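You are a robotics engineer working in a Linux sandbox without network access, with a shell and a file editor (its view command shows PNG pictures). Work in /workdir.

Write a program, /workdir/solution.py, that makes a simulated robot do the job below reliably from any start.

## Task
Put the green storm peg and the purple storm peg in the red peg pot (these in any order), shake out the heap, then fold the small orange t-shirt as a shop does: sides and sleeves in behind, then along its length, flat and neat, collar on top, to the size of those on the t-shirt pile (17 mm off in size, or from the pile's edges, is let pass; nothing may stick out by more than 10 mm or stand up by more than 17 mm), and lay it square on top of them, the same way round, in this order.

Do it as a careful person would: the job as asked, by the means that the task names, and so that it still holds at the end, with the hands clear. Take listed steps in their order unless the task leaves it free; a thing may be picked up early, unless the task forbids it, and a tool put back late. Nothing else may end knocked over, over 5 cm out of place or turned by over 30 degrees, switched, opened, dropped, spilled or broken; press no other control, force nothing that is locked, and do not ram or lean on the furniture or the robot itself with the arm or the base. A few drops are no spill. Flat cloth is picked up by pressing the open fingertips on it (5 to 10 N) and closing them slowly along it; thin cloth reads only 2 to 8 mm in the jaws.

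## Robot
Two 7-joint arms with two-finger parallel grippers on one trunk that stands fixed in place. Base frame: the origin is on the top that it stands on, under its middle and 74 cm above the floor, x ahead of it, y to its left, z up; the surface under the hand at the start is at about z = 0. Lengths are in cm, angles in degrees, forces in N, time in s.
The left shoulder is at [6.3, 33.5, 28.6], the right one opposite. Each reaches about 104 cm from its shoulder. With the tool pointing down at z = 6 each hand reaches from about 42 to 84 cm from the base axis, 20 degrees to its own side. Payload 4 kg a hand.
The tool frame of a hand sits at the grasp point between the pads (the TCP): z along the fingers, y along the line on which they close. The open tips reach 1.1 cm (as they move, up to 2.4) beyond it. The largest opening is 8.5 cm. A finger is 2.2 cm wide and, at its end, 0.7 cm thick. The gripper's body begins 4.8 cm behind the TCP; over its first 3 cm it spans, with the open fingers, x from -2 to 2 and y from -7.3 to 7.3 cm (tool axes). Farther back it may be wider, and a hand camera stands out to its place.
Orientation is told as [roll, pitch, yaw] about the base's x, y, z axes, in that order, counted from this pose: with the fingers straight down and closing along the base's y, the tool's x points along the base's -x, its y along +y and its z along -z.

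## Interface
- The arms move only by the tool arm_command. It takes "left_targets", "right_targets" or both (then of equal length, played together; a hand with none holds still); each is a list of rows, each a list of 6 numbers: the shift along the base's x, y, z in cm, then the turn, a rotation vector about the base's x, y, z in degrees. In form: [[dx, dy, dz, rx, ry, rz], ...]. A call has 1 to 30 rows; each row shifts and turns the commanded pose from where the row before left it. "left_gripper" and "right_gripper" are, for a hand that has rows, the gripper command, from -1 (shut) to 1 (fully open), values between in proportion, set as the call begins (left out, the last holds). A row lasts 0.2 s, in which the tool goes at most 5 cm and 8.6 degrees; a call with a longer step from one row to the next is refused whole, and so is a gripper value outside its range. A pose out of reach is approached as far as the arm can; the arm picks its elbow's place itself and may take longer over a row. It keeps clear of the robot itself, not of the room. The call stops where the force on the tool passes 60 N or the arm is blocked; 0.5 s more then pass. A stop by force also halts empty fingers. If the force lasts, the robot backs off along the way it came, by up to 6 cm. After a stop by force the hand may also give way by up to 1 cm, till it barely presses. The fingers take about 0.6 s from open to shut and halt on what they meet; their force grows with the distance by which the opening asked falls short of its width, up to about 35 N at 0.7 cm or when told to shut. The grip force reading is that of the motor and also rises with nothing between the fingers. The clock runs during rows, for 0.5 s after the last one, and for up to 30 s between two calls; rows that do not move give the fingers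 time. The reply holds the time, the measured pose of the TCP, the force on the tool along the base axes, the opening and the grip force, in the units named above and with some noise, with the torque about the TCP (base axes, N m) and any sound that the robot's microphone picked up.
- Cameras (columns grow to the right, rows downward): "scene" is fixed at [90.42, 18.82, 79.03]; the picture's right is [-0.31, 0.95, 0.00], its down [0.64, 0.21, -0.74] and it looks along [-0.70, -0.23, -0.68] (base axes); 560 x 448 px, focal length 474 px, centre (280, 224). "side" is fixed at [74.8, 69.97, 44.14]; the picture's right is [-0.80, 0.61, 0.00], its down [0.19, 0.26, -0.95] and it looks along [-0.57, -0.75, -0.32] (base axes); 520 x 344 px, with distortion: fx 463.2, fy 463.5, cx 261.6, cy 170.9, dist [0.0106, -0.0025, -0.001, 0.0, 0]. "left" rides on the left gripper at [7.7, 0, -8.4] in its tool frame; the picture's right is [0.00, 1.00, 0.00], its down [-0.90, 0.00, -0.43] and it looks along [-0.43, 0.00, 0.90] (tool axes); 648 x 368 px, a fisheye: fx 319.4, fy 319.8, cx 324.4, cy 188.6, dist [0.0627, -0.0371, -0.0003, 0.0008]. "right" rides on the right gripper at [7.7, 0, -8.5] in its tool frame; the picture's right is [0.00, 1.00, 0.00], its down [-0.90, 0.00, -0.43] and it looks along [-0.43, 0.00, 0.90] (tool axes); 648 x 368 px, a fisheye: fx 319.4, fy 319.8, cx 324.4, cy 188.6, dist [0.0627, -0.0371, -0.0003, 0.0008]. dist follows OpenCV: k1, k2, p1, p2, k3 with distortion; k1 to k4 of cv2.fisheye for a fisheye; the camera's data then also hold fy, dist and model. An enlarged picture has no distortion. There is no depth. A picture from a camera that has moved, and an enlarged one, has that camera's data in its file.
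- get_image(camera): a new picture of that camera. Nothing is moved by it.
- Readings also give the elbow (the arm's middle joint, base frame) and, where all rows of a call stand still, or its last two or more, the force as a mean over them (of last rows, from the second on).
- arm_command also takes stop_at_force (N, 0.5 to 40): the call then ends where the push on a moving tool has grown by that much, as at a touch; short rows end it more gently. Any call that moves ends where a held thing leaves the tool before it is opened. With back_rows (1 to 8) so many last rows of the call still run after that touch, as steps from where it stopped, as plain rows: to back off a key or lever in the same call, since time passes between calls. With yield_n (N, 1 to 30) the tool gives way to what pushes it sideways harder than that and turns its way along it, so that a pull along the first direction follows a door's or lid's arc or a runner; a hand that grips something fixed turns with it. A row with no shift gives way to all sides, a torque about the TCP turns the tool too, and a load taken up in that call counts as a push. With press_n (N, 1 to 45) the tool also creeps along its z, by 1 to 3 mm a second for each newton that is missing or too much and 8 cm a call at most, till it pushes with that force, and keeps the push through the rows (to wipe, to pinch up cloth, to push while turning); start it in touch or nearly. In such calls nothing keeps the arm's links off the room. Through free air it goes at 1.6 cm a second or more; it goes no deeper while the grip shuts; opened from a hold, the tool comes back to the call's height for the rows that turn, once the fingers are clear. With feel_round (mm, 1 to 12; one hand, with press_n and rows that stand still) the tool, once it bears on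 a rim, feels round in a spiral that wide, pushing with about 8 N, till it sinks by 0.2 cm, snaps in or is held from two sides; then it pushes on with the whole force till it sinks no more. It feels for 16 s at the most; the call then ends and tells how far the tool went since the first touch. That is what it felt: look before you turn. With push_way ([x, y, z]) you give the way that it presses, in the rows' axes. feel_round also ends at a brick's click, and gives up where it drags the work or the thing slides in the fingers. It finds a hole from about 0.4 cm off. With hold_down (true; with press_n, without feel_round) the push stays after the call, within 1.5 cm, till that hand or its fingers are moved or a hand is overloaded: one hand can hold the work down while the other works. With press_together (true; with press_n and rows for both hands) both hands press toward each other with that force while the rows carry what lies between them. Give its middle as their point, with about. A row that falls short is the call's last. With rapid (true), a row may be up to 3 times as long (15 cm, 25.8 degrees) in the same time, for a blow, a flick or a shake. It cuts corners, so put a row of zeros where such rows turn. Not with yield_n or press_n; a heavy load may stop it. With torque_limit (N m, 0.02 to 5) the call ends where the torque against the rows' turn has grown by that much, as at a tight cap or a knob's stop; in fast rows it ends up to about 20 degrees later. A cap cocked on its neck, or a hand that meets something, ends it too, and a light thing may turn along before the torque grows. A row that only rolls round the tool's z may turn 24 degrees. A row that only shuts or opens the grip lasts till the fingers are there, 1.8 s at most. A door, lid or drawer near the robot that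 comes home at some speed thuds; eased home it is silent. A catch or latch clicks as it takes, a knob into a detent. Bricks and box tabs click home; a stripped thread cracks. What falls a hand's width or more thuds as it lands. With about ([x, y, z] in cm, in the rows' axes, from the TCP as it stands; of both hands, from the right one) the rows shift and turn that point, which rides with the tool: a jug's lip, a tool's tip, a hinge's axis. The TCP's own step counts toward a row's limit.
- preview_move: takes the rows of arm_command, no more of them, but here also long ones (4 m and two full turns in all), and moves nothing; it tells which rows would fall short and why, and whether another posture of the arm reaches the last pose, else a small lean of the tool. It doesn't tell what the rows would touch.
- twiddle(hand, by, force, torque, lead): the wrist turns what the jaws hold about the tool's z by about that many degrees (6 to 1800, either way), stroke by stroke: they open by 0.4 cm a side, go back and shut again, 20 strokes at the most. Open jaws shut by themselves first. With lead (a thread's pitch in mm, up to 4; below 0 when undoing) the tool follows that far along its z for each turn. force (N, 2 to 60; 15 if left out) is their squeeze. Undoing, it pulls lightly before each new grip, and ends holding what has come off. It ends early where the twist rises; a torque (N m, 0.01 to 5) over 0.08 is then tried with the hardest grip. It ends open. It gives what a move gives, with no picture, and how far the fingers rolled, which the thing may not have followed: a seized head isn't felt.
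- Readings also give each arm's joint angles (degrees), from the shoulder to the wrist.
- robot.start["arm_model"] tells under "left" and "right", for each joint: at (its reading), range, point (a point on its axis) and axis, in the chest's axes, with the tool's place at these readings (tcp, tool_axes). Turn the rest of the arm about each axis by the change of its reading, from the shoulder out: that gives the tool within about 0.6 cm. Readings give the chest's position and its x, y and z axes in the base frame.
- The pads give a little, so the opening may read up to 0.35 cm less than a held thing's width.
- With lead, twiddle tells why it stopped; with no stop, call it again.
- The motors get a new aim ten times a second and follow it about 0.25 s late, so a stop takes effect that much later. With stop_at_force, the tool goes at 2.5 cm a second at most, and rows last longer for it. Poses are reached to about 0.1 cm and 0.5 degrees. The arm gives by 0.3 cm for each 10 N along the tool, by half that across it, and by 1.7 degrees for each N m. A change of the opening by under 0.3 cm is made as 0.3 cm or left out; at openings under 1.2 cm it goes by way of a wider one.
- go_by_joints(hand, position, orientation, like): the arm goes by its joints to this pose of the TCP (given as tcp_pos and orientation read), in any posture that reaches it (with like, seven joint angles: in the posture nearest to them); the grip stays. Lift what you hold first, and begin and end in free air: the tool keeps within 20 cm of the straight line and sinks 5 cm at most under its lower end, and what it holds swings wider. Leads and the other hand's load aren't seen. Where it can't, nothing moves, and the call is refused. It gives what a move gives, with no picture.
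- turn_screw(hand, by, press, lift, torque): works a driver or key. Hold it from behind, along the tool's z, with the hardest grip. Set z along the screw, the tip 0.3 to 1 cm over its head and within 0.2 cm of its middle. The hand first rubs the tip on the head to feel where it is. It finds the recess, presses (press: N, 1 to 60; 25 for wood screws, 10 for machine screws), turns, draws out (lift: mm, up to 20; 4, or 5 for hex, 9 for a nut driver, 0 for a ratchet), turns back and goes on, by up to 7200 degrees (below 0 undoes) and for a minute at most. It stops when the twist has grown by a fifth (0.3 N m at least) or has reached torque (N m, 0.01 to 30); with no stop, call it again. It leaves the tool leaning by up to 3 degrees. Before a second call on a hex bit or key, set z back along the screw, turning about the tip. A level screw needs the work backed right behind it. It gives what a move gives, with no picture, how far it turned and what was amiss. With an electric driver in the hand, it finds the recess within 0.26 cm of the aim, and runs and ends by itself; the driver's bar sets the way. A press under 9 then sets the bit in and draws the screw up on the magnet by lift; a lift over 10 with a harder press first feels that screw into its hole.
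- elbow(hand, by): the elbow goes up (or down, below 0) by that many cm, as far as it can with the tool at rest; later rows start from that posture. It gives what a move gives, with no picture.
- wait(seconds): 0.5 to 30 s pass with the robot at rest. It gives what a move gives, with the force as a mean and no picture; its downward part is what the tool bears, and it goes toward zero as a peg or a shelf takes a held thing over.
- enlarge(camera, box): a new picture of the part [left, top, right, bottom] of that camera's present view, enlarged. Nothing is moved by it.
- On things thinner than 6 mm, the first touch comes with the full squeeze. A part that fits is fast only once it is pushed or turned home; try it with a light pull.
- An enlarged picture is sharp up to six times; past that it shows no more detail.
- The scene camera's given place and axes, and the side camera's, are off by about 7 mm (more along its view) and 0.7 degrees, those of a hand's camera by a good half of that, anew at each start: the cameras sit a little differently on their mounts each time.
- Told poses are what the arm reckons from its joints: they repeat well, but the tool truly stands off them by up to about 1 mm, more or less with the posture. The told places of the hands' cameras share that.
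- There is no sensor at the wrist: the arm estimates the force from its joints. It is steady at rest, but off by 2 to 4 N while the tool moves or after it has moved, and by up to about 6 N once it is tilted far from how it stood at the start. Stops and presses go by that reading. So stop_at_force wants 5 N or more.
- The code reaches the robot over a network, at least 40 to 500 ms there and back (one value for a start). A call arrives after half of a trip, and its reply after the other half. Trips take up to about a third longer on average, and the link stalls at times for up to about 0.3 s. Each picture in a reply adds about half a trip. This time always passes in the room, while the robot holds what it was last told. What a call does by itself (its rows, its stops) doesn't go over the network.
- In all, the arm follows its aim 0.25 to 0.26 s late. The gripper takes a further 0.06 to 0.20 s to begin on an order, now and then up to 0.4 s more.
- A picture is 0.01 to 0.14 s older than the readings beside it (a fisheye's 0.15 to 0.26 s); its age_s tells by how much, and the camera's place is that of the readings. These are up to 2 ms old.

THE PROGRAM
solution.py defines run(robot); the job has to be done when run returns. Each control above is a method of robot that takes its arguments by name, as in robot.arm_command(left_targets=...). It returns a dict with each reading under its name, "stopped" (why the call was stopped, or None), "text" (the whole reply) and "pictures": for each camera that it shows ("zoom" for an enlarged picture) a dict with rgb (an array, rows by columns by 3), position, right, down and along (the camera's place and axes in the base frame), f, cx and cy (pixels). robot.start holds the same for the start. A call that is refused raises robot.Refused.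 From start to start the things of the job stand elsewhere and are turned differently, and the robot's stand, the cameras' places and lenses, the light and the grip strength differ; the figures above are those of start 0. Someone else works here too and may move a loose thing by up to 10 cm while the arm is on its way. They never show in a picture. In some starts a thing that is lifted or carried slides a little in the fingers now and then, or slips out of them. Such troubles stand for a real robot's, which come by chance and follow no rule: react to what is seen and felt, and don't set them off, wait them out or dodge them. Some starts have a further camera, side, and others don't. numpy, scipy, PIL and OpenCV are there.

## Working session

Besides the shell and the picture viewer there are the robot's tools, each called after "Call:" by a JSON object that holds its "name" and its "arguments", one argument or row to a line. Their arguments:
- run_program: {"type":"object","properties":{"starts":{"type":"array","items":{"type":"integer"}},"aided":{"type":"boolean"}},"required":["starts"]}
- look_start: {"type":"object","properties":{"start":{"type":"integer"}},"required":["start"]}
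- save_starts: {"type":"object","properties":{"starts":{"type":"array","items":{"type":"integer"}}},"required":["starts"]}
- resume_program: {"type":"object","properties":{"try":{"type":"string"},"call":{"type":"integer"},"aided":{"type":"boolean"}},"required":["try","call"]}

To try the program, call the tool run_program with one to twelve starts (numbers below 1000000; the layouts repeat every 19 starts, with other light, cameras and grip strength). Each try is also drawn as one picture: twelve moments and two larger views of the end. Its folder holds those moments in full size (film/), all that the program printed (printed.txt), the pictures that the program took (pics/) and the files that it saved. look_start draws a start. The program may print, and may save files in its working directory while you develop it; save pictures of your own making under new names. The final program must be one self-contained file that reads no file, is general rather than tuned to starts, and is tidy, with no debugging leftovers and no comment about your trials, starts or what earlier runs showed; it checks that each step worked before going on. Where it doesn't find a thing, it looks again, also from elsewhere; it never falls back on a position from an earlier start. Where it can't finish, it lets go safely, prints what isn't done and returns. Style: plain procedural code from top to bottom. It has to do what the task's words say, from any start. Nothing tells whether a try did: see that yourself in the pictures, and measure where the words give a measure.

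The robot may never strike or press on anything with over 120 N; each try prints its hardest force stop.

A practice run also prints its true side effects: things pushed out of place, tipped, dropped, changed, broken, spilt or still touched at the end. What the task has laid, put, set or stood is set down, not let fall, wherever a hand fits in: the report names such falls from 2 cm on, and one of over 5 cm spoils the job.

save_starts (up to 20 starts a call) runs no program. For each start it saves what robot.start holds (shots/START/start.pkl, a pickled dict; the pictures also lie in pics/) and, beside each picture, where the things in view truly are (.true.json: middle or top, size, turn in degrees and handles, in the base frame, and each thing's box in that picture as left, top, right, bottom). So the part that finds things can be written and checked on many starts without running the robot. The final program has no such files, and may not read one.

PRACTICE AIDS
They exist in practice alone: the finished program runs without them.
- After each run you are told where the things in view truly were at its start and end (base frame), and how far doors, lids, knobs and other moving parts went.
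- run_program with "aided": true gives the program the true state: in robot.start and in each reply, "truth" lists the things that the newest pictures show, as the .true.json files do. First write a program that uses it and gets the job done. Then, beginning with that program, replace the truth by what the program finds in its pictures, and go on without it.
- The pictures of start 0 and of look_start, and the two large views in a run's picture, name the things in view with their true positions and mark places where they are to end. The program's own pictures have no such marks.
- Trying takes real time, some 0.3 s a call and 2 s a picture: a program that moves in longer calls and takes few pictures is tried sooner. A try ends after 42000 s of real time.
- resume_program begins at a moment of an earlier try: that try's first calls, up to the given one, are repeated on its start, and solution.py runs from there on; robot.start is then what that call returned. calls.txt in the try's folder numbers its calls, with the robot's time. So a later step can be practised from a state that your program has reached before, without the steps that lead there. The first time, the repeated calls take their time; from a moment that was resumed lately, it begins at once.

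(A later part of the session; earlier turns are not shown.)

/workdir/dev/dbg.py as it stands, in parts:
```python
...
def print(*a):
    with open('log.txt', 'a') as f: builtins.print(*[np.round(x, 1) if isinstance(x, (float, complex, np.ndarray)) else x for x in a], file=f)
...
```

```bash
cd /workdir/dev; cat p3_pegs.py; cat dbg.py var.py r_all.py mk.sh
```

```text
# ---------------------------------------------------------------- looking round

def glance(robot, goals, width=OPEN):
    """Bring empty hands to rest at these poses, and unwind an arm whose joints have wandered."""
    goals = {h: within_reach(h, p) for h, p in goals.items()}
    move(robot, {h: [p, p, p] for h, p in goals.items()}, {h: width for h in goals}, step=8, twist=15, rapid=True)
    for hand, goal in goals.items():
        if not arrived({hand: goal}) or np.abs(readings[hand + "_joint angles"][:5:2]).max() > 100:
            swing_to(robot, hand, goal)


def survey(robot):
    swing_to(robot, "left", pose(40 + 35j, 38, 150))
    swing_to(robot, "right", pose(40 - 25j, 38, 210))
    views = []
    for left, right in ((pose(35 + 45j, 30, 110, 10j), pose(32 - 22j, 30, 260, -10j)),
                        (pose(45 + 35j, 33, 220, 10), pose(45 - 5j, 33, 130)),
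                        (pose(40 + 12j, 30, 90, -5j), pose(42 - 30j, 36, 170, -12)),
                        (pose(32 + 22j, 48, 180, 14), pose(32 - 15j, 48, 180, 14))):
        glance(robot, {"left": left, "right": right})
        views += [(h, picture(robot, h)) for h in HANDS]
    calibrate(views)
    table["edge"] = max(find_table_edge(remounted(cam, mounts[h])) for h, cam in views[-2:])


def take_stock(robot, needed, pegs=()):
    """Find things on the table with both hands' cameras; what both see in the same place is not on the floor."""
    things = {"pile": (find_pile, YELLOW, PILE_TOP), "pot": (find_pot, RED, POT_RIM)}
    things.update({name: (partial(find_peg, name), colour, 1.5) for name, colour in PEGS.items()})
    wanted, seen = [*needed, *pegs], set()
    for name in pegs:
        table.pop(name, None)
    for shift in (0, 6 - 14j, 4 + 14j, -4 - 6j):
        glance(robot, {"left": pose(32 + 22j + shift, 48, 180, 14), "right": pose(32 - 15j + shift, 48, 180, 14)})
        cams = [picture(robot, h) for h in HANDS]
        for name in wanted:
            finder, colour, z = things[name]
            both = np.logical_and(*[grown(coloured(from_above(cam, z), colour), 1.5) for cam in cams]) & around(0, np.inf)
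            if name in PEGS and "pile" in table:
                both &= ~around(table["pile"][0], 20)
            for cam in sorted(cams, key=lambda cam: -abs(GRID[both] - spot(cam["position"])).sum()):
                found = finder(cam, grown(both, 3))
                if found is not None:
                    table[name] = found
                    seen.add(name)
        if len(seen) == len(wanted):
            return
    for name in needed:
        if name not in seen:
            raise Setback(f"the {name} was not found")


def around(point, radius=16):
    return (abs(GRID - point) < radius) & (GRID.real < table["edge"] + 2)


def let_go(robot):
    """Set down what the hands hold, where they are, and lift them clear."""
    for hand in HANDS:
        if (holds_peg(hand) or 0.05 < readings[hand + "_grip_width"] < 0.8) and around(spot(pose_of(hand)), 1).any():
            move(robot, {hand: [raised(pose_of(hand), 0.8 - pose_of(hand)[2])]}, step=1, stop_at_force=8)
    grip(robot, HANDS, 2.5)
    move(robot, {h: [raised(pose_of(h), max(0, 16 - pose_of(h)[2]))] for h in HANDS}, step=3)


# ---------------------------------------------------------------- pegs

def holds_peg(hand):
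    return 1.2 < readings[hand + "_grip_width"] < 2.3


def over_pot(hand, z):
    """The pose that reaches the pot's floor, raised to this height."""
    return raised(within_reach(hand, pose(table["pot"], 0, easy_yaw(hand, table["pot"]))), z)


def peg_in_pot(robot, hand, name):
    pot = table["pot"]
    glance(robot, {hand: pose(pot, 22, easy_yaw(hand, pot), 6 * unit(SHOULDER[hand] - pot))})
    cam = picture(robot, hand)
    pot = find_pot(cam, around(pot)) or pot
    return area(coloured(from_above(cam, 3), PEGS[name]) & around(pot, POT_RADIUS - 0.5)) > 2


def way_to_room(cam, name, peg, along):
    """Which way the peg has to go for the jaws to fit round it; 0 if they do."""
    other = next(colour for key, colour in PEGS.items() if key != name)
    near = (GRID[coloured(from_above(cam, 1.5), other)] - peg) / along
    near = near[(abs(near.real) < 1.4) & (abs(near.imag) < 2.6)]
    if len(near) > 0.3 * PX ** 2:
        return -1j * along * np.sign(near.imag.mean())
    return unit(peg - table["pot"]) * (abs(peg + np.array([4.5j, -4.5j]) * along - table["pot"]).min() < POT_RADIUS)


def slide_peg(robot, hand, peg, way):
    yaw = yaws_for(hand, [peg], [1j * way])[0]
    move(robot, {hand: [pose(peg, 12, yaw), pose(peg, 2.6, yaw)]}, {hand: 0}, step=[4, 2])
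    grip(robot, [hand], 0, 2, press_n=6)
    move(robot, {hand: [pose(peg + 2.5 * way, pose_of(hand)[2], yaw)]}, step=0.5, press_n=6)
    move(robot, {hand: [raised(pose_of(hand), 10)]}, step=3)


def take_peg(robot, hand, name):
    peg, along, _ = table[name]
    yaw = yaws_for(hand, [peg], [1j * along])[0]
    for height in (20, 14, 14, 14, 14, 14):
        # The hand leans as it will have to in the pot, so that the peg comes down level.
        lean = spot(over_pot(hand, 0)[4:]) * turn(yaw - over_pot(hand, 0)[3])
        move(robot, {hand: [pose(peg, height, yaw, lean)] * 3}, {hand: 3.4})
        cam = picture(robot, hand)
        found = find_peg(name, cam, around(peg))
        if found is None:
            break
        before, (peg, along, _) = peg, found
        yaw += wrap(2 * (np.angle(along, deg=True) - yaw)) / 2
        if height > 14 or abs(peg - before) > 1.5:
            continue
        way = way_to_room(cam, name, peg, along)
        if way:
            slide_peg(robot, hand, peg, way)
            continue
        at_peg = pose(peg, 0.7 + 1.1 * np.sin(np.radians(abs(lean))), yaw, lean)
        move(robot, {hand: [raised(at_peg, 5)]})
        move(robot, {hand: [at_peg]}, step=1, stop_at_force=8)
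        if pose_of(hand)[2] < 1.9:
            grip(robot, [hand], 1.0)
        if move(robot, {hand: [raised(at_peg, 9)] * 3}, step=3) and holds_peg(hand):
            return
    raise Setback(f"the {name} peg is not in the jaws")


def put_peg(robot, hand):
    """From beside the pot, where it is in plain view, carry the peg over its rim and set it down."""
    beside = pose_of(hand)
    for _ in range(3):
        pot = find_pot(picture(robot, hand), around(table["pot"]))
        if pot is not None:
            table["pot"] = pot
            if not (holds_peg(hand) and move(robot, {hand: [over_pot(hand, 9), over_pot(hand, 7.5)]}, step=3)):
                raise Setback("a peg was lost on the way")
            move(robot, {hand: [over_pot(hand, 2.1)]}, step=0.5, stop_at_force=7)
            red = coloured(picture(robot, hand)["rgb"], RED)
            sides = [half.mean() for half in np.array_split(red, 2, axis=1)]
            if pose_of(hand)[2] < 4.3 and min(sides) > 0.04:
                grip(robot, [hand], 2.5)
                move(robot, {hand: [over_pot(hand, 10)]}, step=3)
                return
            move(robot, {hand: [over_pot(hand, 9), beside]}, step=3)
        beside = pose(table["pot"] + 15, beside[2] + 6, yaws_for(hand, [table["pot"] + 15], [1])[0])
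        move(robot, {hand: [beside] * 3}, step=3)
    raise Setback("the pot was not found with the peg in hand")


def pot_pegs(robot):
    """Returns the pegs that are still out of the pot."""
    left = list(PEGS)
    for _ in range(7):
        try:
            take_stock(robot, ("pile", "pot"), left)
            away = {name: abs(table[name][0] - table["pot"]) if name in table else 0 for name in left}
            name = max(left, key=away.get)
            hand = "right" if table["pot"].imag < 10 else "left"
            if away[name] > POT_RADIUS - 1:
                glance(robot, {OTHER[hand]: pose(36 + 36j * SIDE[OTHER[hand]], 40, 180)})
                take_peg(robot, hand, name)
                put_peg(robot, hand)
            if peg_in_pot(robot, hand, name):
                left.remove(name)
        except (Setback, robot.Refused) as trouble:
            print("Trying again:", trouble)
            let_go(robot)
        if not left:
            break
    return left

import time, os, builtins, traceback
T0 = time.time()
START = int(os.getcwd().split("start")[-1].split("_")[0]) if "start" in os.getcwd() else 0
RUN = int(os.getcwd().split("/")[-1][:3]) if "start" in os.getcwd() else 0
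def print(*a):
    with open('log.txt', 'a') as f: builtins.print(*[np.round(x, 1) if isinstance(x, (float, complex, np.ndarray)) else x for x in a], file=f)
def truth(name):
    for t in readings.get("truth", []):
        if name in t["name"]: return t
class Logged:
    def __init__(s, r): s.r, s.start, s.Refused, s.n = r, r.start, r.Refused, 0
    def __getattr__(s, name):
        def call(**k):
            import inspect
            r = getattr(s.r, name)(**k); s.n += 1
            who = "/".join(f"{f.function}" for f in inspect.stack(0)[1:5][::-1] if f.function not in ("run", "<module>", "<listcomp>", "main"))
            if name in ("get_image", "enlarge"):
                if "truth" in r: readings["truth"] = r["truth"]
                t = truth("orange")
                p = truth("red peg pot"); q = truth("yellow")
                print(s.n, who, k["camera"], *([] if not p else ["pot", p["centre"][:2], p.get("tilt")]), *([] if not q else ["pile", q["centre"], q.get("yaw")]), *([] if not t else ["own", t["own_corners"], "neck", t["neck"], "open", t["lies_open"], "top", t["top_z"], {a: b for a, b in t.items() if a not in ("own_corners", "neck", "lies_open", "top_z", "name", "box", "centre", "corners")} or ""]))
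                return r
            note(r)
            odd = [l[:150] for l in r["text"].split("\n") if any(w in l for w in ("reach", "sound", "short", "meet"))]
            hs = [h for h in HANDS if h + "_targets" in k or k.get("hand") == h]
            print(s.n, who, "t", r["time_s"], "real", round(time.time() - T0), r["stopped"] or "", odd or "", *[
                f'{h[0].upper()}{np.round(pose_of(h), 1).tolist()} w{r[h + "_grip_width"]} F{np.round(r[h + "_wrist_force"]).astype(int).tolist()} q{np.round(r[h + "_joint angles"]).astype(int).tolist()}'.replace(", ", ",").replace(".0,", ",") for h in hs])
            return r
        return call
def snap(robot, point, size=70, z=2):
    if "scene" not in robot.start["pictures"]:
        robot.start["pictures"]["scene"] = robot.get_image(camera="scene")["pictures"]["scene"]
    cam = robot.start["pictures"]["scene"]
    d = np.array([point.real, point.imag, z]) - cam["position"]
    u, v = cam["cx"] + cam["f"] * (d @ cam["right"]) / (d @ cam["along"]), cam["cy"] + cam["f"] * (d @ cam["down"]) / (d @ cam["along"])
    r = size / 2 * cam["f"] / (d @ cam["along"])
    H, W = cam["rgb"].shape[:2]
    with suppress(robot.Refused):
        robot.enlarge(camera="scene", box=[int(max(0, u - r)), int(max(0, v - r * .7)), int(min(W, u + r)), int(min(H, v + r * .7))])
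_release, _look = release, look
def release(robot, hands, *a):
    snap(robot, 35 + 1j * np.mean([pose_of(h)[1] for h in hands]), 60)
    _release(robot, hands, *a)
def look(robot, y):
    cam = _look(robot, y)
    snap(robot, 35 + 1j * y, 60)
    return cam
def peek(robot):
    if V.get("peek"):
        for h in HANDS: robot.get_image(camera=h)
_relief = relief
def relief(cams, points, base):
    z, q = _relief(cams, points, base)
    n = len([f for f in os.listdir(".") if f.startswith("rel_")])
    view = [cv2.remap(c["rgb"], *project(c, points, base + 1.2), cv2.INTER_LINEAR) for c in cams]
    np.savez_compressed(f"rel_{n:02d}.npz", z=z.astype(np.float16), q=q.astype(np.float16), view=np.array(view), base=base, t=readings["time_s"], pile=np.array(table["pile"]))
    return z, q
VARIANTS = [dict(), dict(depth=0.9, early=1.3), dict(brush=7.2, early=1.3), dict(brush=7.2, depth=0.9)]
BYRUN = {}


BASE = dict(early=0.3, brush=6, depth=1.3, taper=[0.4, 2.8], patience=680)
V = dict(BASE, **(BYRUN[RUN] if RUN in BYRUN else VARIANTS[START // 19 % len(VARIANTS)]))


def shelve_shirt(robot):
    """Gives what is amiss at the end."""
    hand, way = "right", 0
    for attempt in range(2):
        try:
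            lying = spread(robot, hand, way)
            print("STATE", repr(table), repr({h: m.round(3).tolist() for h, m in mounts.items()}))
            y = fold_sides(robot, *lying)
            fold_hem(robot, y)
            lay_on_pile(robot, y)
            flaws = press_flat(robot)
        except (Setback, robot.Refused) as trouble:
            flaws = {str(trouble): np.inf}
            put_back(robot)
        print("RESULT", {k[-12:]: round(float(v), 2) for k, v in flaws.items()})
        if readings["time_s"] > 560:
            break
        hand, way = "left", 0.5 + 1j
    return flaws


def run(robot):
    robot = Logged(robot)
    note(robot.start)
    print(V)
    survey(robot)
    print("left out", pot_pegs(robot))
    shelve_shirt(robot)
#!/bin/bash
cd /workdir/dev; cat "$@" > ../solution.py; python3 -m py_compile ../solution.py; date
```

```bash
cd /workdir/runs; ls 022_start791 022_start791/pics | head -80; tail -60 022_start791/printed.txt | cut -c1-260
```

```text
022_start791:
calls.txt
film
film.png
log.txt
pics
printed.txt
rel_00.npz
rel_01.npz
rel_02.npz
solution.py

022_start791/pics:
000_left.json
000_left.png
000_right.json
000_right.png
000_scene.json
000_scene.png
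000_side.json
000_side.png
006_left.json
006_left.png
007_right.json
007_right.png
010_left.json
010_left.png
011_right.json
011_right.png
013_left.json
013_left.png
014_right.json
014_right.png
017_left.json
017_left.png
018_right.json
018_right.png
020_left.json
020_left.png
021_right.json
021_right.png
025_right.json
025_right.png
028_right.json
028_right.png
034_right.json
034_right.png
038_right.json
038_right.png
043_right.json
043_right.png
045_left.json
045_left.png
046_right.json
046_right.png
050_right.json
050_right.png
053_right.json
053_right.png
059_right.json
059_right.png
063_right.json
063_right.png
068_right.json
068_right.png
070_left.json
070_left.png
071_right.json
071_right.png
072_right.json
072_right.png
075_right.json
075_right.png
076_zoom.json
076_zoom.png
088_left.json
088_left.png
099_right.json
099_right.png
110_left.json
```

```bash
cd /workdir/runs; grep -n "RESULT\|span\|Trying\|neck " 022_start791/log.txt | grep -v " own " | cut -c1-200; echo; tail -75 022_start791/log.txt | cut -c1-330
```

```text
98:span 51.8 40.8 4
105:neck (41.9-7.1j) -41.6 8.0
226:RESULT {" pile's size": 0.2, ' on the pile': 0.81, 't sticks out': 0.22, 'rt stands up': 0.47, 'd is crooked': 0.3, 's not on top': 0.3}
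272:span 47.3 32.3 4
284:span 45.7 35.7 5
296:span 44.7 32.5 6
308:span 48.1 36.6 7
315:neck (22-8.6j) -175.7 21.8
316:Trying again: the shirt's neck does not show
357:span 46.7 39.0 4
369:span 47.4 37.5 5
381:span 47.3 37.2 6
393:span 48.8 37.0 7
400:neck (38.3+15.6j) 35.2 14.4
415:Trying again: the shirt is not in view
416:RESULT {'not lie flat': inf}

314 pinch/come_down/glance/move t 649.7 real 7985   R[45.4,-0.4,13.6,200,0.3,0.1] w4.03 F[-2,0,-1] q[15,42,-44,85,31,65,-44]
315 take_tip/pinch/come_down/move t 651.4 real 8012   R[45.4,-0.5,0.8,200.5,-0.1,-0.1] w4.03 F[0,-2,1] q[18,53,-37,91,39,49,-50]
316 shake_out/take_tip/pinch/come_down t 653.0 real 8038   R[45.4,-0.4,0.3,200.5,-0.1,0.2] w4.06 F[-1,-1,6] q[18,53,-36,92,39,48,-50]
317 shake_out/take_tip/pinch/grip t 654.4 real 8064   R[45.5,-0.2,0.5,200.6,0.2,0.2] w0.29 F[0,-1,7] q[18,53,-36,91,39,49,-50]
318 spread/shake_out/carry/move t 657.5 real 8116   L[41.1,17.2,24,180,0,-25.2] w0.38 F[0,0,0] q[4,11,2,109,-29,62,12] R[41,-10.1,33.6,180.1,-0.2,24.8] w0.29 F[0,0,-2] q[-39,20,-72,93,-3,68,-29]
319 spread/shake_out/carry/move t 661.1 real 8159   L[46,44.1,36,180,0.2,0.2] w8.51 F[-1,0,0] q[-6,14,12,77,-3,90,19] R[41.1,20.1,57.9,179.7,1.4,42.4] w0.29 F[-1,0,-3] q[26,33,-57,30,14,87,-63]
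320 spread/shake_out/carry/move t 664.5 real 8194   R[41.1,20,58.1,179.9,1.8,42.6] w0.29 F[-1,-1,-2] q[26,33,-56,30,12,87,-62]
321 spread/shake_out/carry/move t 668.8 real 8240   L[43.1,13.9,38,180.2,5.8,0.1] w8.51 F[-1,0,1] q[26,10,-4,78,4,87,-30] R[41.1,-29.9,21.9,180.2,-0,35.2] w0.29 F[1,2,1] q[-72,44,-79,107,9,61,-6]
322 shelve_shirt/spread/shake_out/picture left pot [30.3, -34.0] 0 own [[39.4, -29.9, 22.0], [39.5, -20.2, 0.2], [45.5, 7.6, 0.8], [38.7, -12.8, 0.1]] neck [36.9, 1.4, 0.2] open 0.3 top 22.8 
323 pinch/come_down/glance/move t 671.0 real 8264   L[42.1,7.9,13.7,187.7,0.3,-0.1] w4.03 F[-1,0,0] q[31,27,-5,101,3,52,-45]
324 take_tip/pinch/come_down/move t 672.9 real 8291   L[42.1,7.8,0.8,188,-0.3,-0.1] w4.06 F[-1,1,4] q[32,41,-4,107,4,33,-46]
325 shake_out/take_tip/pinch/come_down t 674.4 real 8317   L[42.2,7.8,0.7,188,-0.3,-0.2] w4.06 F[-1,2,6] q[32,41,-4,107,4,32,-46]
326 shake_out/take_tip/pinch/grip t 675.9 real 8346   L[42.3,7.7,0.8,188,-0,-0.5] w0.38 F[-1,0,7] q[32,41,-4,107,4,32,-46]
327 shake_out/carry_both/carry/move t 679.2 real 8410   L[49,22.1,34.7,179.9,-0.1,-24.5] w0.38 F[0,0,-1] q[-15,18,-16,80,-20,84,2] R[49.1,-14.9,34.9,179.9,-0.1,24.9] w0.29 F[-1,-1,-2] q[-36,32,-71,79,8,77,-30]
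328 shelve_shirt/spread/shake_out/move t 682.6 real 8472 stopped in row 14 (right hand): the force on the tool changed by as much as was asked; the commanded pose now lies on the row's line, as far along as the tool got  L[49,27.4,34.8,179.8,-0.1,-24.8] w0.38 F[-2,-3,0] q[-21,18,-14,79,-20,87,9] R[49.1,-20.3,35,180,-0.1,25.1] w0
span 46.7 39.0 4
329 spread/shake_out/carry/move t 684.4 real 8502   L[41.1,14.1,34.2,180.5,0.2,-25.2] w0.38 F[1,0,-1] q[-10,7,-20,95,-23,75,-5] R[41.2,-13,24,180.1,0.4,24.9] w0.29 F[0,-2,0] q[-42,28,-74,107,6,52,-30]
330 spread/shake_out/carry/move t 688.7 real 8564   L[41,-15.9,58.1,179.7,-0.2,-40.0] w0.38 F[0,-2,-2] q[29,27,-26,31,-13,93,-53] R[45.9,-39.9,36,180.1,-0.3,0.2] w8.51 F[2,2,0] q[-53,25,-69,76,23,94,-12]
331 spread/shake_out/carry/move t 693.0 real 8621   L[41.1,-15.8,57.9,180.2,0.1,-39.9] w0.38 F[-1,-1,-2] q[29,27,-25,32,-14,92,-53]
332 spread/shake_out/carry/move t 697.8 real 8686   L[41.2,33.8,22,180.1,-0,-35.4] w0.38 F[0,-1,-2] q[-36,22,-9,105,-29,74,41] R[43.2,-10.1,37.9,179.7,5.9,-0.3] w8.51 F[0,1,1] q[-6,23,-64,73,26,93,-54]
333 shelve_shirt/spread/shake_out/picture right pot [30.3, -34.0] 0 pile [35.8, 42.8, 5.2] 93.0 own [[39.9, -2.7, 0.8], [45.9, 14.5, 0.2], [41.1, 37.1, 15.0], [32.3, 16.6, 1.0]] neck [38.1, 34.6, 12.9] open 0.3 top 23.9 
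334 pinch/come_down/glance/move t 700.8 real 8728   R[42.3,-2.3,13.7,198.4,0.5,0.2] w3.97 F[0,-1,1] q[7,44,-58,92,41,66,-56]
335 take_tip/pinch/come_down/move t 702.7 real 8755   R[42.3,-2.3,0.7,197.9,-0.3,0.1] w3.97 F[-2,0,0] q[12,55,-48,99,51,51,-64]
336 shake_out/take_tip/pinch/come_down t 704.2 real 8776   R[42.4,-2.1,0.2,197.9,-0.3,0.5] w4.0 F[-2,0,8] q[12,55,-48,99,51,50,-64]
337 shake_out/take_tip/pinch/grip t 705.7 real 8800   R[42.4,-2,0.4,198,-0.3,0.2] w0.29 F[-3,2,8] q[12,55,-48,98,51,51,-64]
338 shake_out/carry_both/carry/move t 708.9 real 8847   L[49.1,22.2,35,179.8,0.1,-24.9] w0.38 F[-2,-1,-2] q[-14,17,-14,80,-21,84,4] R[49,-15.2,34.6,180.1,-0,24.8] w0.29 F[2,1,-2] q[-38,37,-81,79,17,78,-37]
339 shelve_shirt/spread/shake_out/move t 712.4 real 8899 stopped in row 14 (right hand): the force on the tool changed by as much as was asked; the commanded pose now lies on the row's line, as far along as the tool got  L[49,27.7,34.9,179.8,-0.3,-24.8] w0.38 F[0,-4,0] q[-20,18,-12,79,-21,88,10] R[49,-20.7,34.8,180.2,-0.1,25.2] 
span 47.4 37.5 5
340 spread/shake_out/carry/move t 714.7 real 8935   L[41.2,17,24.1,180.3,0.1,-25.0] w0.38 F[-1,0,0] q[-11,12,-17,109,-25,60,7] R[41.1,-10.1,34,180,0,24.8] w0.29 F[2,0,-1] q[-42,29,-87,92,11,69,-42]
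341 spread/shake_out/carry/move t 718.2 real 8978   L[46,44.1,36,179.9,-0,-0.1] w8.51 F[0,0,1] q[-20,14,-5,76,1,90,15] R[41.1,20.1,58,179.8,1.6,42.3] w0.29 F[0,-1,0] q[25,35,-65,29,21,88,-65]
342 spread/shake_out/carry/move t 721.6 real 9012   R[41.1,19.9,58.1,179.7,2,42.6] w0.29 F[0,2,-3] q[24,35,-68,31,23,88,-66]
343 spread/shake_out/carry/move t 726.4 real 9065   L[43.1,14.1,38,179.7,6,-0.0] w8.51 F[-2,1,0] q[13,11,-21,78,7,87,-33] R[41.1,-29.8,22,180.1,0,35.4] w0.29 F[-1,0,-3] q[-73,57,-94,107,26,66,-25]
344 shelve_shirt/spread/shake_out/picture left pot [30.3, -34.0] 0 own [[39.6, -29.7, 23.2], [42.9, -21.5, 0.2], [41.8, 7.0, 0.9], [40.5, -14.4, 1.0]] neck [37.6, -0.9, 0.2] open 0.3 top 23.3 
345 pinch/come_down/glance/move t 729.4 real 9096   L[42.1,6,13.7,153.6,0,-0.1] w4.03 F[0,0,1] q[19,31,-26,98,16,55,-25]
346 take_tip/pinch/come_down/move t 731.3 real 9115   L[42.1,6.1,0.7,153.2,0.2,0.4] w4.03 F[0,0,2] q[24,43,-19,105,23,36,-30]
347 shake_out/take_tip/pinch/come_down t 732.8 real 9133   L[42.1,6.1,0.5,153.1,0.2,0.2] w4.06 F[-1,1,6] q[24,43,-19,105,23,35,-30]
348 shake_out/take_tip/pinch/grip t 734.3 real 9156   L[42.1,5.9,0.7,153,0.2,-0.0] w0.32 F[-1,-1,8] q[24,43,-19,105,23,35,-30]
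349 shake_out/carry_both/carry/move t 737.5 real 9196   L[49,22.3,34.6,180.2,-0.2,-24.6] w0.32 F[-1,0,-1] q[-26,20,-32,80,-14,82,-2] R[49.1,-15.1,34.9,180.1,-0.1,24.7] w0.29 F[-1,-1,-1] q[-38,40,-86,79,22,80,-41]
350 shelve_shirt/spread/shake_out/move t 740.9 real 9238 stopped in row 13 (right hand): the force on the tool changed by as much as was asked; the commanded pose now lies on the row's line, as far along as the tool got  L[49.1,27.7,34.9,179.9,-0.2,-25.5] w0.32 F[0,-2,-1] q[-34,21,-33,78,-14,86,4] R[49,-20.6,35.1,180.2,-0.2,24.8
span 47.3 37.2 6
351 spread/shake_out/carry/move t 743.1 real 9262   L[41.1,14.2,33.9,180,0.2,-24.8] w0.32 F[-1,0,0] q[-25,9,-38,94,-20,74,-8] R[41.2,-12.9,24,179.7,0.1,25.1] w0.29 F[1,-1,0] q[-45,38,-87,107,22,55,-46]
352 spread/shake_out/carry/move t 746.6 real 9298   L[41.2,-16,57.9,180.5,0.1,-39.5] w0.29 F[-2,0,-2] q[26,29,-38,30,-4,93,-57] R[45.9,-39.9,36.1,180.1,0,0.0] w8.51 F[-1,0,0] q[-56,34,-87,77,34,99,-23]
353 spread/shake_out/carry/move t 750.9 real 9335   L[41,-15.9,58,179.8,-0.1,-40.4] w0.29 F[0,-1,-2] q[24,28,-41,32,-4,91,-56]
354 spread/shake_out/carry/move t 755.7 real 9378   L[41.1,33.9,22,179.9,-0.1,-35.1] w0.29 F[1,0,0] q[-55,25,-34,104,-20,69,31] R[43.1,-10.1,38,180,6.2,-0.1] w8.51 F[1,-1,3] q[-10,27,-75,73,32,95,-59]
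355 shelve_shirt/spread/shake_out/picture right pot [30.3, -34.0] 0 pile [35.8, 42.8, 5.2] 93.0 own [[37.6, -2.5, 1.3], [46.2, 16.9, 0.2], [40.6, 34.2, 22.3], [34.8, 11.2, 0.9]] neck [35.3, 31.8, 10.9] open 0.3 top 23.4 
356 pinch/come_down/glance/move t 758.7 real 9404   R[38.2,-1.5,13.7,160.1,0,0.0] w4.0 F[0,0,0] q[9,41,-58,97,38,64,-98]
357 take_tip/pinch/come_down/move t 760.6 real 9422   R[38.2,-1.7,0.6,159.6,-0.3,-0.1] w4.0 F[-1,0,1] q[15,52,-46,104,50,47,-108]
358 shake_out/take_tip/pinch/come_down t 762.1 real 9438   R[38.3,-1.7,0.3,159.6,0.1,0.2] w4.0 F[-1,0,6] q[16,52,-46,105,51,46,-108]
359 shake_out/take_tip/pinch/grip t 763.6 real 9456   R[38.4,-1.5,0.5,159.6,0.5,0.5] w0.29 F[-1,0,7] q[16,52,-46,105,51,46,-109]
360 shake_out/carry_both/carry/move t 766.8 real 9494   L[49,22.2,35,180,0.1,-25.1] w0.29 F[0,-2,-1] q[-29,20,-36,80,-13,82,-3] R[49,-15.2,34.6,180.2,-0.5,24.2] w0.29 F[0,2,-2] q[-37,43,-91,78,27,82,-45]
361 shelve_shirt/spread/shake_out/move t 770.6 real 9537 stopped in row 15 (left hand): the force on the tool changed by as much as was asked; the commanded pose now lies on the row's line, as far along as the tool got  L[49.1,28.4,35,179.9,-0.2,-25.0] w0.32 F[-1,-5,-1] q[-35,22,-34,78,-13,86,4] R[49.1,-21.4,34.9,180.1,-0.4,25.0
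span 48.8 37.0 7
362 shake_out/carry_both/carry/move t 775.9 real 9605   L[24.5,28.1,2.1,180.1,-7.5,10.3] w0.29 F[1,-2,2] q[23,29,-3,142,20,22,-45] R[24.8,-20.8,2.1,180.1,-0.3,-8.0] w0.29 F[2,4,0] q[2,42,-56,140,66,43,-113]
363 spread/shake_out/release/snap scene pot [30.3, -34.0] 0 pile [35.8, 42.8, 5.2] 93.0 own [[24.5, -20.5, 3.7], [42.0, 0.8, 0.7], [24.1, 28.1, 2.6], [44.3, 0.5, 0.6]] neck [31.0, 21.7, 0.3] open 0.4 top 3.9 
364 shake_out/release/release/move t 780.3 real 9647   L[24.7,28,14,180.1,-7.6,10.2] w3.49 F[0,0,0] q[16,7,-10,132,9,52,-32] R[24.6,-20.9,14,180.2,-0.7,-8.6] w3.49 F[-1,-1,0] q[-21,28,-83,130,36,60,-86]
365 look/look/glance/move t 782.8 real 9651   L[46,40.1,42,180,-0.2,0.2] w8.51 F[-2,-1,1] q[-5,13,7,66,-1,101,12] R[32.1,2,48,179.7,14.4,-0.1] w8.51 F[1,-1,-1] q[26,25,-73,55,42,113,-79]
366 spread/look/look/picture right pot [30.3, -34.0] 0 pile [35.8, 42.8, 5.2] 93.0 own [[21.2, -17.8, 1.4], [41.9, 1.4, 0.6], [23.9, 29.0, 2.8], [44.1, 0.9, 0.5]] neck [31.2, 22.4, 0.3] open 0.4 top 3.8 
367 shelve_shirt/spread/look/snap scene pot [30.3, -34.0] 0 pile [35.8, 42.8, 5.2] 93.0 own [[21.2, -17.8, 1.4], [41.9, 1.4, 0.6], [23.9, 29.0, 2.8], [44.1, 0.9, 0.5]] neck [31.2, 22.4, 0.3] open 0.4 top 3.8 
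neck (38.3+15.6j) 35.2 14.4
left tip 49 dev 58.1 k 30 (28.2+25.4j) -145.8 [124.2 115. ]
right tip 36 dev 79.4 k 30 (44+1.8j) -169.5 [280.5 245. ]
368 pinch/come_down/glance/move t 786.2 real 9657   L[27.2,24.6,13.8,124.4,-4.7,1.7] w4.03 F[2,-1,1] q[10,7,-12,132,2,47,32] R[42.7,1.6,13.7,280.7,-0.2,-0.2] w4.03 F[-1,-1,0] q[7,66,-88,86,66,90,9]
369 lay_out/pinch/come_down/move t 788.1 real 9666   L[27.1,24.6,0.9,124,-4.7,1.8] w4.03 F[1,-1,3] q[17,30,-5,141,11,14,24] R[42.7,1.6,0.7,280.7,0.1,-0.1] w4.03 F[1,0,0] q[7,76,-79,93,76,79,4]
370 spread/lay_out/pinch/come_down t 789.6 real 9686   L[27.1,24.6,0.7,124,-4.7,1.8] w4.03 F[0,-1,5] q[17,30,-5,142,11,13,24] R[42.8,1.6,0.3,280.7,0,-0.1] w4.06 F[0,-2,6] q[7,76,-79,92,76,79,4]
371 spread/lay_out/pinch/grip t 791.1 real 9714   L[27.1,24.6,0.8,123.9,-4.7,1.7] w0.48 F[-1,-2,8] q[17,30,-6,142,11,14,24] R[42.6,1.7,0.5,280.8,-0.1,0.1] w0.32 F[-2,-1,8] q[7,76,-79,92,76,79,4]
372 spread/lay_out/carry/move t 794.6 real 9774   L[34.1,12.2,47.6,115.4,0.2,-19.8] w0.48 F[0,-1,-1] q[6,-1,-12,76,-19,98,42] R[33.9,-12.3,47.4,244.6,0.1,19.7] w0.32 F[0,2,0] q[-33,40,-124,75,34,104,-12]
373 lay_out/carry_both/carry/move t 796.6 real 9803   L[23.9,12.1,45.8,114.7,-0,-20.1] w0.48 F[0,0,2] q[8,-14,-13,90,-22,96,41] R[24.1,-12.2,45.8,244.8,-0.1,20.1] w0.32 F[-1,2,0] q[-43,38,-137,89,27,97,-23]
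374 lay_out/carry_both/carry/move t 801.2 real 9877   L[62.5,12.1,1.5,115.1,-0.3,-0.1] w0.48 F[-1,1,1] q[15,56,-10,69,10,56,39] R[62.4,-12,1.5,244.9,-0.1,0.0] w0.32 F[0,0,-2] q[-6,76,-73,68,70,80,7]
375 spread/lay_out/release/snap scene pot [30.3, -34.0] 0 pile [35.8, 42.8, 5.2] 93.0 own [[32.9, -14.2, 1.6], [62.3, -12.2, 1.3], [60.8, 16.8, 3.7], [62.2, -12.8, 1.4]] neck [64.0, 9.6, -1.0] open 0.4 top 4.3 
376 lay_out/release/release/move t 804.4 real 9914   L[62.5,12.2,13.6,115.1,0.2,0.1] w3.49 F[-1,-1,0] q[15,47,-11,63,9,70,39] R[62.4,-12,13.6,245,-0,0.1] w3.52 F[1,2,-2] q[-6,67,-79,62,64,91,11]
377 look/look/glance/move t 807.1 real 9922   L[46,37.9,42,179.8,0.1,-0.1] w8.48 F[-2,-1,1] q[-4,13,5,67,-1,100,8] R[32.1,-0.1,47.9,180,13.9,-0.2] w8.51 F[0,-1,-1] q[24,19,-61,59,32,108,-72]
378 spread/look/look/picture right pot [30.3, -34.0] 0 pile [35.8, 42.8, 5.2] 93.0 own [[70.5, 0.2, -73.8], [65.4, -14.7, -72.3], [61.4, 0.5, -73.9], [57.0, -17.7, -73.7]] neck [58.3, -1.9, -73.7] open 0.2 top -67.2 
379 shelve_shirt/spread/look/snap scene pot [30.3, -34.0] 0 pile [35.8, 42.8, 5.2] 93.0 own [[70.5, 0.2, -73.8], [65.4, -14.7, -72.3], [61.4, 0.5, -73.9], [57.0, -17.7, -73.7]] neck [58.3, -1.9, -73.7] open 0.2 top -67.2 
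Trying again: the shirt is not in view
RESULT {'not lie flat': inf}
```

```bash
cd /workdir/dev; cat rv.py; cat lays.py; python3 lays.py 022 2>&1 | cut -c1-260
```

```text
import sys,glob,numpy as np,cv2
# rv.py out.png run_start[:idx,...] ...
def tile(f,label):
    d=np.load(f); v=d['view']; z=d['z'].astype(np.float32); q=d['q'].astype(np.float32)
    zc=cv2.applyColorMap(np.uint8(np.clip(z/5,0,1)*255),cv2.COLORMAP_JET); zc[q<0.3]=0
    a=np.ascontiguousarray(v[0][...,::-1]); b=np.ascontiguousarray(v[1][...,::-1])
    if d['base']>1:
        L,W=d['pile'][2].real,d['pile'][3].real
        for im in (a,b,zc): cv2.rectangle(im,(int(150-W*5),int(170-L*5)),(int(150+W*5),int(170+L*5)),(255,255,255),1)
    ims=[np.ascontiguousarray(im[::-1,::-1]) for im in ([a,zc] if MODE==2 else [a] if MODE==1 else [a,b,zc])]
    cv2.putText(ims[0],label,(2,14),0,0.5,(255,255,255),2); cv2.putText(ims[0],label,(2,14),0,0.5,(0,0,0),1)
    return np.hstack(ims)
MODE=int(sys.argv[2]); per={1:6,2:3,3:2}[MODE]
T=[]
for a in sys.argv[3:]:
    r,_,idx=a.partition(':'); r=r.replace('_','_start')
    fs=sorted(glob.glob(f'/workdir/runs/{r}/rel_*.npz'))
    for i in (map(int,idx.split(',')) if idx else range(len(fs))):
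        T.append(tile(fs[i],f'{r[9:]} #{i}'))
while len(T)%per: T.append(T[0]*0)
cv2.imwrite(sys.argv[1],np.vstack([np.hstack(T[i:i+per]) for i in range(0,len(T),per)]))
import re,glob,sys,numpy as np
def arr(s): return np.array([float(x) for x in s.replace(',',' ').split()])
def lays(runs):
    out=[]
    for run in runs:
      for d in sorted(glob.glob(f'/workdir/runs/{run}_start*')):
        L=open(d+'/log.txt').read().split('\n'); cur=None; nrel=0
        V=eval(L[0]) if L[0].startswith('{') else {}
        for l in L:
            if l.startswith('folded'):
                m=re.match(r'folded \((.*?)\) (\S+) (\S+) (\S+) pile \((.*?)\) (\S+) (\S+) (\S+)',l)
                cur=dict(d=d,V=V,mid=complex(m[1]),head=np.exp(1j*np.radians(float(m[2]))),length=float(m[3]),width=float(m[4]),pile=complex(m[5]),collar=np.exp(1j*np.radians(float(m[6]))),size=float(m[7]),J=[]); out.append(cur)
            if cur is None: continue
            if l.startswith('ends'):
                cur['rel']=nrel; nrel+=1; cur['sh']=float(l.split()[1]); cur['ends']=l
            if l.startswith('JUDGE'):
                cur['J'].append((nrel,arr(re.search(r'beyond \[(.*?)\]',l)[1]),float(re.search(r'skew (\S+)',l)[1]),complex(l.split()[-1]))); nrel+=1
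            P=re.findall(r'([LR])\[(.*?)\] w(\S+)',l)
            if ('lay_on_pile/pinch/come_down t' in l or 'lay_on_pile/pinch/come_down/grip' in l) and len(P)==2: cur['down']=[(arr(p),float(w)) for _,p,w in P]
            if 'lay_on_pile/pinch/grip' in l and len(P)==2: cur['grip']=[(arr(p),float(w)) for _,p,w in P]
            if 'lay_on_pile/carry_both' in l and 'up' not in cur and len(P)==2: cur['up']=[(arr(p),float(w)) for _,p,w in P]
            if 'lay_on_pile/snap' in l and ' own ' in l: cur['hung']=np.array(eval(re.search(r'own (\[\[.*?\]\])',l)[1])); cur['neck']=eval(re.search(r'neck (\[.*?\])',l)[1])
            if 'lay_on_pile/close_ups right' in l and ' own ' in l: cur['flat']=np.array(eval(re.search(r'own (\[\[.*?\]\])',l)[1]))
            if 'lay_on_pile/release/snap' in l and ' own ' in l: cur['pre']=np.array(eval(re.search(r'own (\[\[.*?\]\])',l)[1])+[eval(re.search(r'neck (\[.*?\])',l)[1])])
            if 'inspect/close_ups left' in l and ' own ' in l and 'post' not in cur: cur['post']=np.array(eval(re.search(r'own (\[\[.*?\]\])',l)[1])+[eval(re.search(r'neck (\[.*?\])',l)[1])])
            if l.startswith('hang'): m=re.match(r'hang (\S+) end \((.*?)\)',l); cur['hang']=float(m[1]); cur['end']=complex(m[2])
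    return [c for c in out if c['J']]
if __name__=='__main__':
    np.set_printoptions(precision=1,suppress=True,linewidth=250)
    for c in lays(sys.argv[1:]):
        loc=[((p[0]+1j*p[1]-c['mid'])/c['head']).real for p,w in c['down']]; w=np.array([w for p,w in c['down']])
        inner=np.array(loc)-w/2; e=((c['end']-c['pile'])/c['collar']).real
        print(c['d'][14:].replace('start',''),c['rel'],'len',c['length'],'sh',c['sh'],'inner',inner,'outer',inner+w,'gw',[w for p,w in c['grip']],[w for p,w in c['up']],'hemz',c['hung'][:2,2]-c['up'][0][0][2] if 'hung' in c else '', 'end %.1f'%e,'first',c['J'][0][1],'last',c['J'][-1][1],c['J'][-1][2])
022_760 0 len 23.8 sh 10.9 inner [2.3 2.3] outer [10.2 10.1] gw [0.83, 0.8] [0.8, 0.77] hemz [2.9 3. ] end 3.1 first [-1.4 -1.6 -0.3  0.1] last [-0.2 -1.3 -0.5  0.3] 1.3
022_760 5 len 24.2 sh 11.3 inner [2.7 2.7] outer [10.5 10.5] gw [0.67, 0.8] [0.61, 0.72] hemz [1.9 2. ] end 3.8 first [ 0.  -1.1  1.  -0.4] last [-0.1 -0.7  0.9 -0.1] -5.3
022_763 0 len 24.1 sh 11.0 inner [2.3 2.4] outer [10.1 10.2] gw [0.81, 0.84] [0.76, 0.81] hemz [2. 2.] end 3.6 first [-1.9 -1.1  0.4  0.1] last [ 0.1 -1.1  0.3 -0. ] 0.8
022_778 0 len 23.6 sh 10.9 inner [2.3 2.3] outer [10.1 10.1] gw [0.88, 0.99] [0.83, 0.88] hemz [2.7 2.8] end 3.3 first [-1.6 -2.1  0.5  0.2] last [ 0.4 -1.5  0.4  0.1] 2.0
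022_780 0 len 24.2 sh 11.5 inner [2.9 2.9] outer [10.7 10.7] gw [0.75, 0.81] [0.72, 0.75] hemz [0.8 1.6] end 4.1 first [-0.1  0.3  0.4  0.6] last [-0.3  0.7  0.5  0.6] 2.7
022_786 0 len 24.9 sh 11.6 inner [3. 3.] outer [10.8 10.8] gw [0.8, 1.0] [0.76, 0.92] hemz [0.8 0.9] end 4.5 first [ 1.2 -1.4  1.3 -1. ] last [ 1.  -1.2  1.1 -0.7] -3.5
022_791 0 len 24.2 sh 11.2 inner [2.5 2.6] outer [10.3 10.4] gw [0.7, 0.7] [0.67, 0.67] hemz [1.8 1.5] end 3.7 first [-1.  -1.5  0.1 -0.2] last [ 1.1 -1.4  0.2  0.1] -1.4
022_800 0 len 24.9 sh 11.6 inner [3.  3.1] outer [10.8 10.9] gw [0.8, 0.67] [0.77, 0.64] hemz [-0.1  1.1] end 4.5 first [ 0.5 -0.4  0.2 -0.4] last [ 0.4 -0.1 -0.  -0.3] -1.3
022_800 3 len 24.9 sh 11.4 inner [2.7 2.8] outer [10.5 10.7] gw [0.67, 1.02] [0.67, 0.96] hemz [1.6 0.2] end 4.3 first [ 2.2 -2.5  2.  -1.3] last [ 1.7 -2.2  2.  -1.1] -2.7
022_808 0 len 23.9 sh 10.9 inner [2.3 2.3] outer [10.1 10. ] gw [0.67, 0.9] [0.67, 0.83] hemz [2.8 3. ] end 3.5 first [ 0.7 -1.2  0.6 -0.2] last [ 0.3 -1.   1.  -0.3] 2.5
022_808 3 len 24.1 sh 11.3 inner [2.6 2.7] outer [10.4 10.4] gw [0.8, 0.8] [0.77, 0.77] hemz [2.3 1.7] end 4.0 first [ 0.9 -1.6  1.1 -0.1] last [ 0.7 -1.5  1.1 -0. ] 0.0
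022_812 0 len 24.0 sh 11.2 inner [2.6 2.8] outer [10.4 10.6] gw [0.92, 0.81] [0.81, 0.76] hemz [2.3 1.8] end 3.9 first [-1.5 -0.4 -0.2 -0.4] last [-0.4 -0.1 -0.3 -0.1] -0.8
022_822 0 len 24.6 sh 11.6 inner [3.  3.1] outer [10.8 10.8] gw [0.84, 0.8] [0.8, 0.67] hemz [0.2 1. ] end 4.4 first [ 1.8 -1.4 -0.3  0.4] last [ 1.5 -1.1 -0.   0.6] 4.0
022_822 3 len 25.1 sh 11.9 inner [3.5 3.5] outer [11.3 11.3] gw [0.63, 0.67] [0.61, 0.63] hemz [-23.   -1.8] end 5.1 first [ 1.5 -0.4 -0.8  1.1] last [ 0.8  0.1 -1.   1.5] 0.0
022_823 0 len 25.1 sh 11.9 inner [3.3 3.4] outer [11.1 11.2] gw [0.65, 0.79] [0.59, 0.72] hemz [  0.1 -20.9] end 4.8 first [ 0.4  1.3  1.3 -0.3] last [ 0.1  1.3  1.1 -0.2] 0.0
022_834 0 len 25.2 sh 11.7 inner [3.2 3.1] outer [11.1 10.9] gw [0.76, 0.76] [0.76, 0.72] hemz [-0.5  0.9] end 4.7 first [ 0.4 -2.7  0.7  0.1] last [ 1.9 -2.   0.4  0.2] 0.0
```

```bash
cd /workdir/runs; python3 - <<'E'
import glob,re
for f in sorted(glob.glob('02[12]_start*/log.txt')+glob.glob('019_start*/log.txt')):
    out=[]
    for l in open(f):
        w=l.split()
        if not w: continue
        if w[0]=='span': out.append(f's{w[1]}')
        elif w[0]=='neck': out.append(f'N{w[3]}@{w[2]}')
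        elif w[0] in('left','right') and w[1]=='tip': out.append(f'k{w[6]}')
        elif w[0]=='fit' and 'area' in w: out.append(f'A{w[4].split(".")[0]}')
        elif w[0]=='Trying': out.append('!'+w[-1])
        elif w[0]=='STATE': out.append('FLAT')
        elif w[0]=='RESULT': out.append('\n       ')
    print(f[:12],' '.join(out))
E
```

```text
019_start570 FLAT s52.1 N6.6@-38.5 k44 k44 A1439 FLAT s47.4 N22.0@179.3 !show s51.3 N4.3@-44.9 k44 k30 !back s49.7 N14.4@33.4 k30 k30 A659 N17.9@142.8 !show s47.0 N10.8@-177.7 !show
019_start573 FLAT s50.5 N9.4@-36.7 k44 k30 A1432
019_start578 FLAT s53.0 N11.1@-32.1 k44 k44 A1492
019_start582 FLAT s52.4 N4.5@-36.2 k44 k30 A1449 FLAT s51.5 N4.3@33.7 k39 k44 !back s51.3 N13.3@-14.7 k30 k30 A1224 N12.6@-22.8 k44 k44 A1488
019_start594 FLAT s49.8 N6.7@-45.0 k44 k30 A1442 FLAT s53.6 N4.6@45.3 k30 k44 A1436
019_start596 FLAT s50.9 N10.2@-49.7 k44 k44 A1478 N12.7@0.2 k44 k30 A1470 N9.4@0.6 k44 k30 A1481 N8.6@1.4 k44 k44 A1503 s52.1 N6.0@38.5 k30 k44 A1462 FLAT s49.2 N22.2@7.5 !show s51.8 N5.3@-34.9 k44 k44 A1471
019_start598 FLAT s46.7 N18.3@166.5 !show s52.0 N8.1@-36.5 k44 k30 A1421 N7.9@0.0 k44 k30 A1437 N8.3@0.4 k44 k44 A1483 FLAT s52.6 N14.6@22.1 k44 k30 !back s47.7 N20.3@-26.4 !show s49.9 N5.2@44.2 !things !cloth
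019_start603 FLAT s49.9 N10.3@-38.8 k44 k30 A1443
019_start610 FLAT s53.3 N8.6@-39.5 k44 k30 A1421
019_start618 FLAT s53.7 N10.3@-31.7 k44 k30 A1473
019_start624 FLAT s50.7 N13.8@-38.0 k44 k44 A1439 FLAT s52.1 N8.3@41.6 k30 k44 !back s47.5 N22.3@60.9 !show s52.1 N4.7@37.0 k30 k44 A1423
019_start626 FLAT s51.9 N5.7@-45.8 k44 k30 A1381 N8.3@-0.8 k44 k30 A1429 N6.6@-0.6 k44 k30 A1482 FLAT s47.2 !way s47.6 N17.0@91.2 !show s46.4 N19.1@-98.5 !show s46.7 N17.8@-85.9 !show
021_start688 s52.8 N6.1@-43.9 k44 k44 A1349 N6.5@-5.4 k32 k44 A1479 FLAT 
        s49.2 s50.4 N17.4@45.3 !show s51.4 N4.7@48.1 k30 k44 A1148 N17.9@-7.4 !show s47.6 s47.8 s53.6 N5.5@46.6 k29 k44 A1417 N5.7@-1.1 k30 k44 A1438 N6.4@-0.3 k34 k44 A1457 FLAT 
       
021_start691 s51.0 N14.2@-34.4 k44 k44 A1476 FLAT 
        s52.6 N5.7@39.7 k44 k44 A1473 FLAT 
       
021_start702 s53.7 N4.5@-45.9 k44 k30 A1408 N12.0@1.7 k43 k30 A1451 FLAT 
        s49.4 s53.0 N5.0@46.5 k30 k44 A1430 FLAT 
       
021_start704 s47.7 s47.1 s46.5 s49.8 N21.0@-176.9 !show s50.9 N5.8@-41.3 k44 k30 A1370 N8.1@-5.0 k44 k30 A1426 N7.0@-1.7 k44 k30 A1429 N5.2@-0.8 k44 k30 A1433 s49.8 N14.7@-16.9 k30 k44 A1405 FLAT 
       
021_start708 !way s52.5 N4.2@-39.5 k44 k44 !back s50.9 N13.3@37.4 k30 k30 A1214 N12.8@-13.3 k44 k30 A1316 N7.2@12.9 k30 k44 A1324 N8.8@1.5 k44 k44 A1449 FLAT 
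       
021_start719 s50.7 N11.4@-29.4 k44 k44 A1449 FLAT 
        !way !free s48.1 s47.6 s48.3 s49.1 N6.4@26.8 k44 k44 !back s53.7 N8.9@-41.3 k30 k30 A1384 N13.0@1.7 k44 k44 A1447 N7.0@0.5 k30 k30 A1411 N7.6@1.4 k44 k44 A1484 FLAT 
       
021_start731 s53.1 N6.4@-40.4 k44 k30 A1419 FLAT 
        s47.8 s51.3 N20.1@-19.9 !show s53.9 N5.1@36.3 k30 k44 A1343 N14.1@12.3 k30 k30 A1446 FLAT 
       
021_start733 s52.8 N4.4@-44.2 k44 k30 A1411 N7.9@1.7 k44 k44 A1406 FLAT 
        s49.6 N6.0@49.8 k23 k44 A1377 N7.5@-1.1 k30 k44 A1450 FLAT 
       
021_start734 s52.2 N7.4@-32.0 k44 k44 A1487 FLAT 
        s53.1 N9.4@37.4 k30 k44 A1392 N9.1@0.5 k30 k44 A1428 N10.2@1.7 k44 k44 A1496 FLAT 
       
021_start741 s50.2 N14.2@-22.5 k30 k44 A1352 N6.7@-5.7 k44 k30 A1453 FLAT 
        s47.6 s48.1 s48.5 s47.1 N22.8@-176.7 !show s45.1 s48.2 s49.2 s48.6 N21.0@-46.9 !show s51.4 N4.9@42.8 k44 k44 A1474 FLAT 
       
021_start751 s38.5 s46.5 s52.5 N14.4@-19.7 k30 k44 A1431 FLAT 
        s45.4 s47.7 s46.8 s47.3 N19.0@179.0 !show s50.1 N14.0@28.7 k30 k30 A1156 N8.3@1.9 k30 k44 A1371 N8.1@4.5 k30 k44 A1382 N7.6@4.7 k30 k44 A1356 s49.7 N5.9@39.8 k30 k44 A1419 FLAT 
       
021_start754 s52.8 N5.8@-39.5 k44 k30 A1428 N6.9@1.6 k44 k30 A1457 FLAT 
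        s49.9 N13.9@33.7 k30 k30 A1187 N18.0@87.3 !show s52.4 N7.0@-40.7 k44 k44 A1477 FLAT 
       
022_start760 s51.9 N10.0@-44.7 k44 k30 A1428 FLAT 
        s52.4 N6.1@36.3 k41 k44 A1459 FLAT 
       
022_start763 s52.1 N6.6@-38.4 k44 k30 A1416 FLAT 
        s44.9 s46.3 s49.7 N20.1@177.6 !show s48.9 s49.3 s49.3 s50.9 N14.6@33.2 k30 k30 A1256 N9.0@10.5 k30 k44 A1398 N6.3@2.2 k30 k44 A1416 N6.2@2.0 k30 k44 A1432 
       
022_start778 s50.4 N7.7@-43.1 k30 k30 A1387 N12.4@2.5 k30 k44 A1443 FLAT 
        s48.4 s49.7 N21.4@-56.4 !show 
       
022_start780 s53.6 N5.6@-41.4 k44 k30 A1448 FLAT 
        s48.7 s49.9 N20.9@-48.0 !show s50.3 N15.8@45.7 k29 k30 A986 N19.5@-3.6 !show 
       
022_start786 s53.0 N6.7@-39.7 k44 k44 A1462 FLAT 
        s53.4 N10.5@51.9 k30 k44 A1299 N14.6@-1.6 k30 k30 A1303 N15.3@0.1 k30 k44 A1355 N16.8@2.7 k30 k28 A1250 
       
022_start791 s51.8 N8.0@-41.6 k44 k30 A1443 FLAT 
        s47.3 s45.7 s44.7 s48.1 N21.8@-175.7 !show s46.7 s47.4 s47.3 s48.8 N14.4@35.2 k30 k30 !view 
       
022_start800 s52.7 N5.3@-37.6 k44 k30 A1426 FLAT 
        !free !way s52.6 N7.3@39.5 k44 k44 A1444 FLAT 
       
022_start808 s53.5 N5.5@41.5 k30 k44 A1449 FLAT 
        s51.1 N4.2@36.6 k37 k44 A1454 FLAT 
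       
022_start812 s53.0 N4.3@-39.8 k44 k30 A1365 N6.1@1.3 k44 k30 A1436 N7.4@1.2 k44 k44 A1502 FLAT 
        s49.6 N21.8@-49.1 !show s52.6 N4.4@45.5 k30 k44 A1327 N8.0@-1.0 k30 k30 A1362 N5.6@0.9 k30 k30 A1378 N7.2@0.9 k30 k44 A1400 
       
022_start822 s53.0 N10.4@-44.8 k44 k30 A1407 FLAT 
        s49.6 N23.0@-56.5 !show s50.4 N22.0@-60.6 !show s47.8 s50.7 N5.5@41.4 k30 k44 A1367 N9.1@2.7 k30 k44 A1409 FLAT 
       
022_start823 s52.0 N5.0@-40.2 k44 k30 A1439 N7.3@1.1 k44 k44 A1393 N16.6@-10.5 k30 k30 A1478 FLAT 
        s50.0 N13.7@34.3 k30 k30 A1132 N15.1@2.6 k30 k44 A1359 N9.3@3.9 k44 k44 A1352 N13.3@8.6 k30 k30 A1373 
       
022_start834 s51.8 N8.4@-32.8 k44 k44 A1474 FLAT 
        s47.8 s47.1 s48.2 s49.4 N18.3@-177.3 !show s47.2 s48.4 s48.0 s47.4 N19.6@177.6 !show 
       
```

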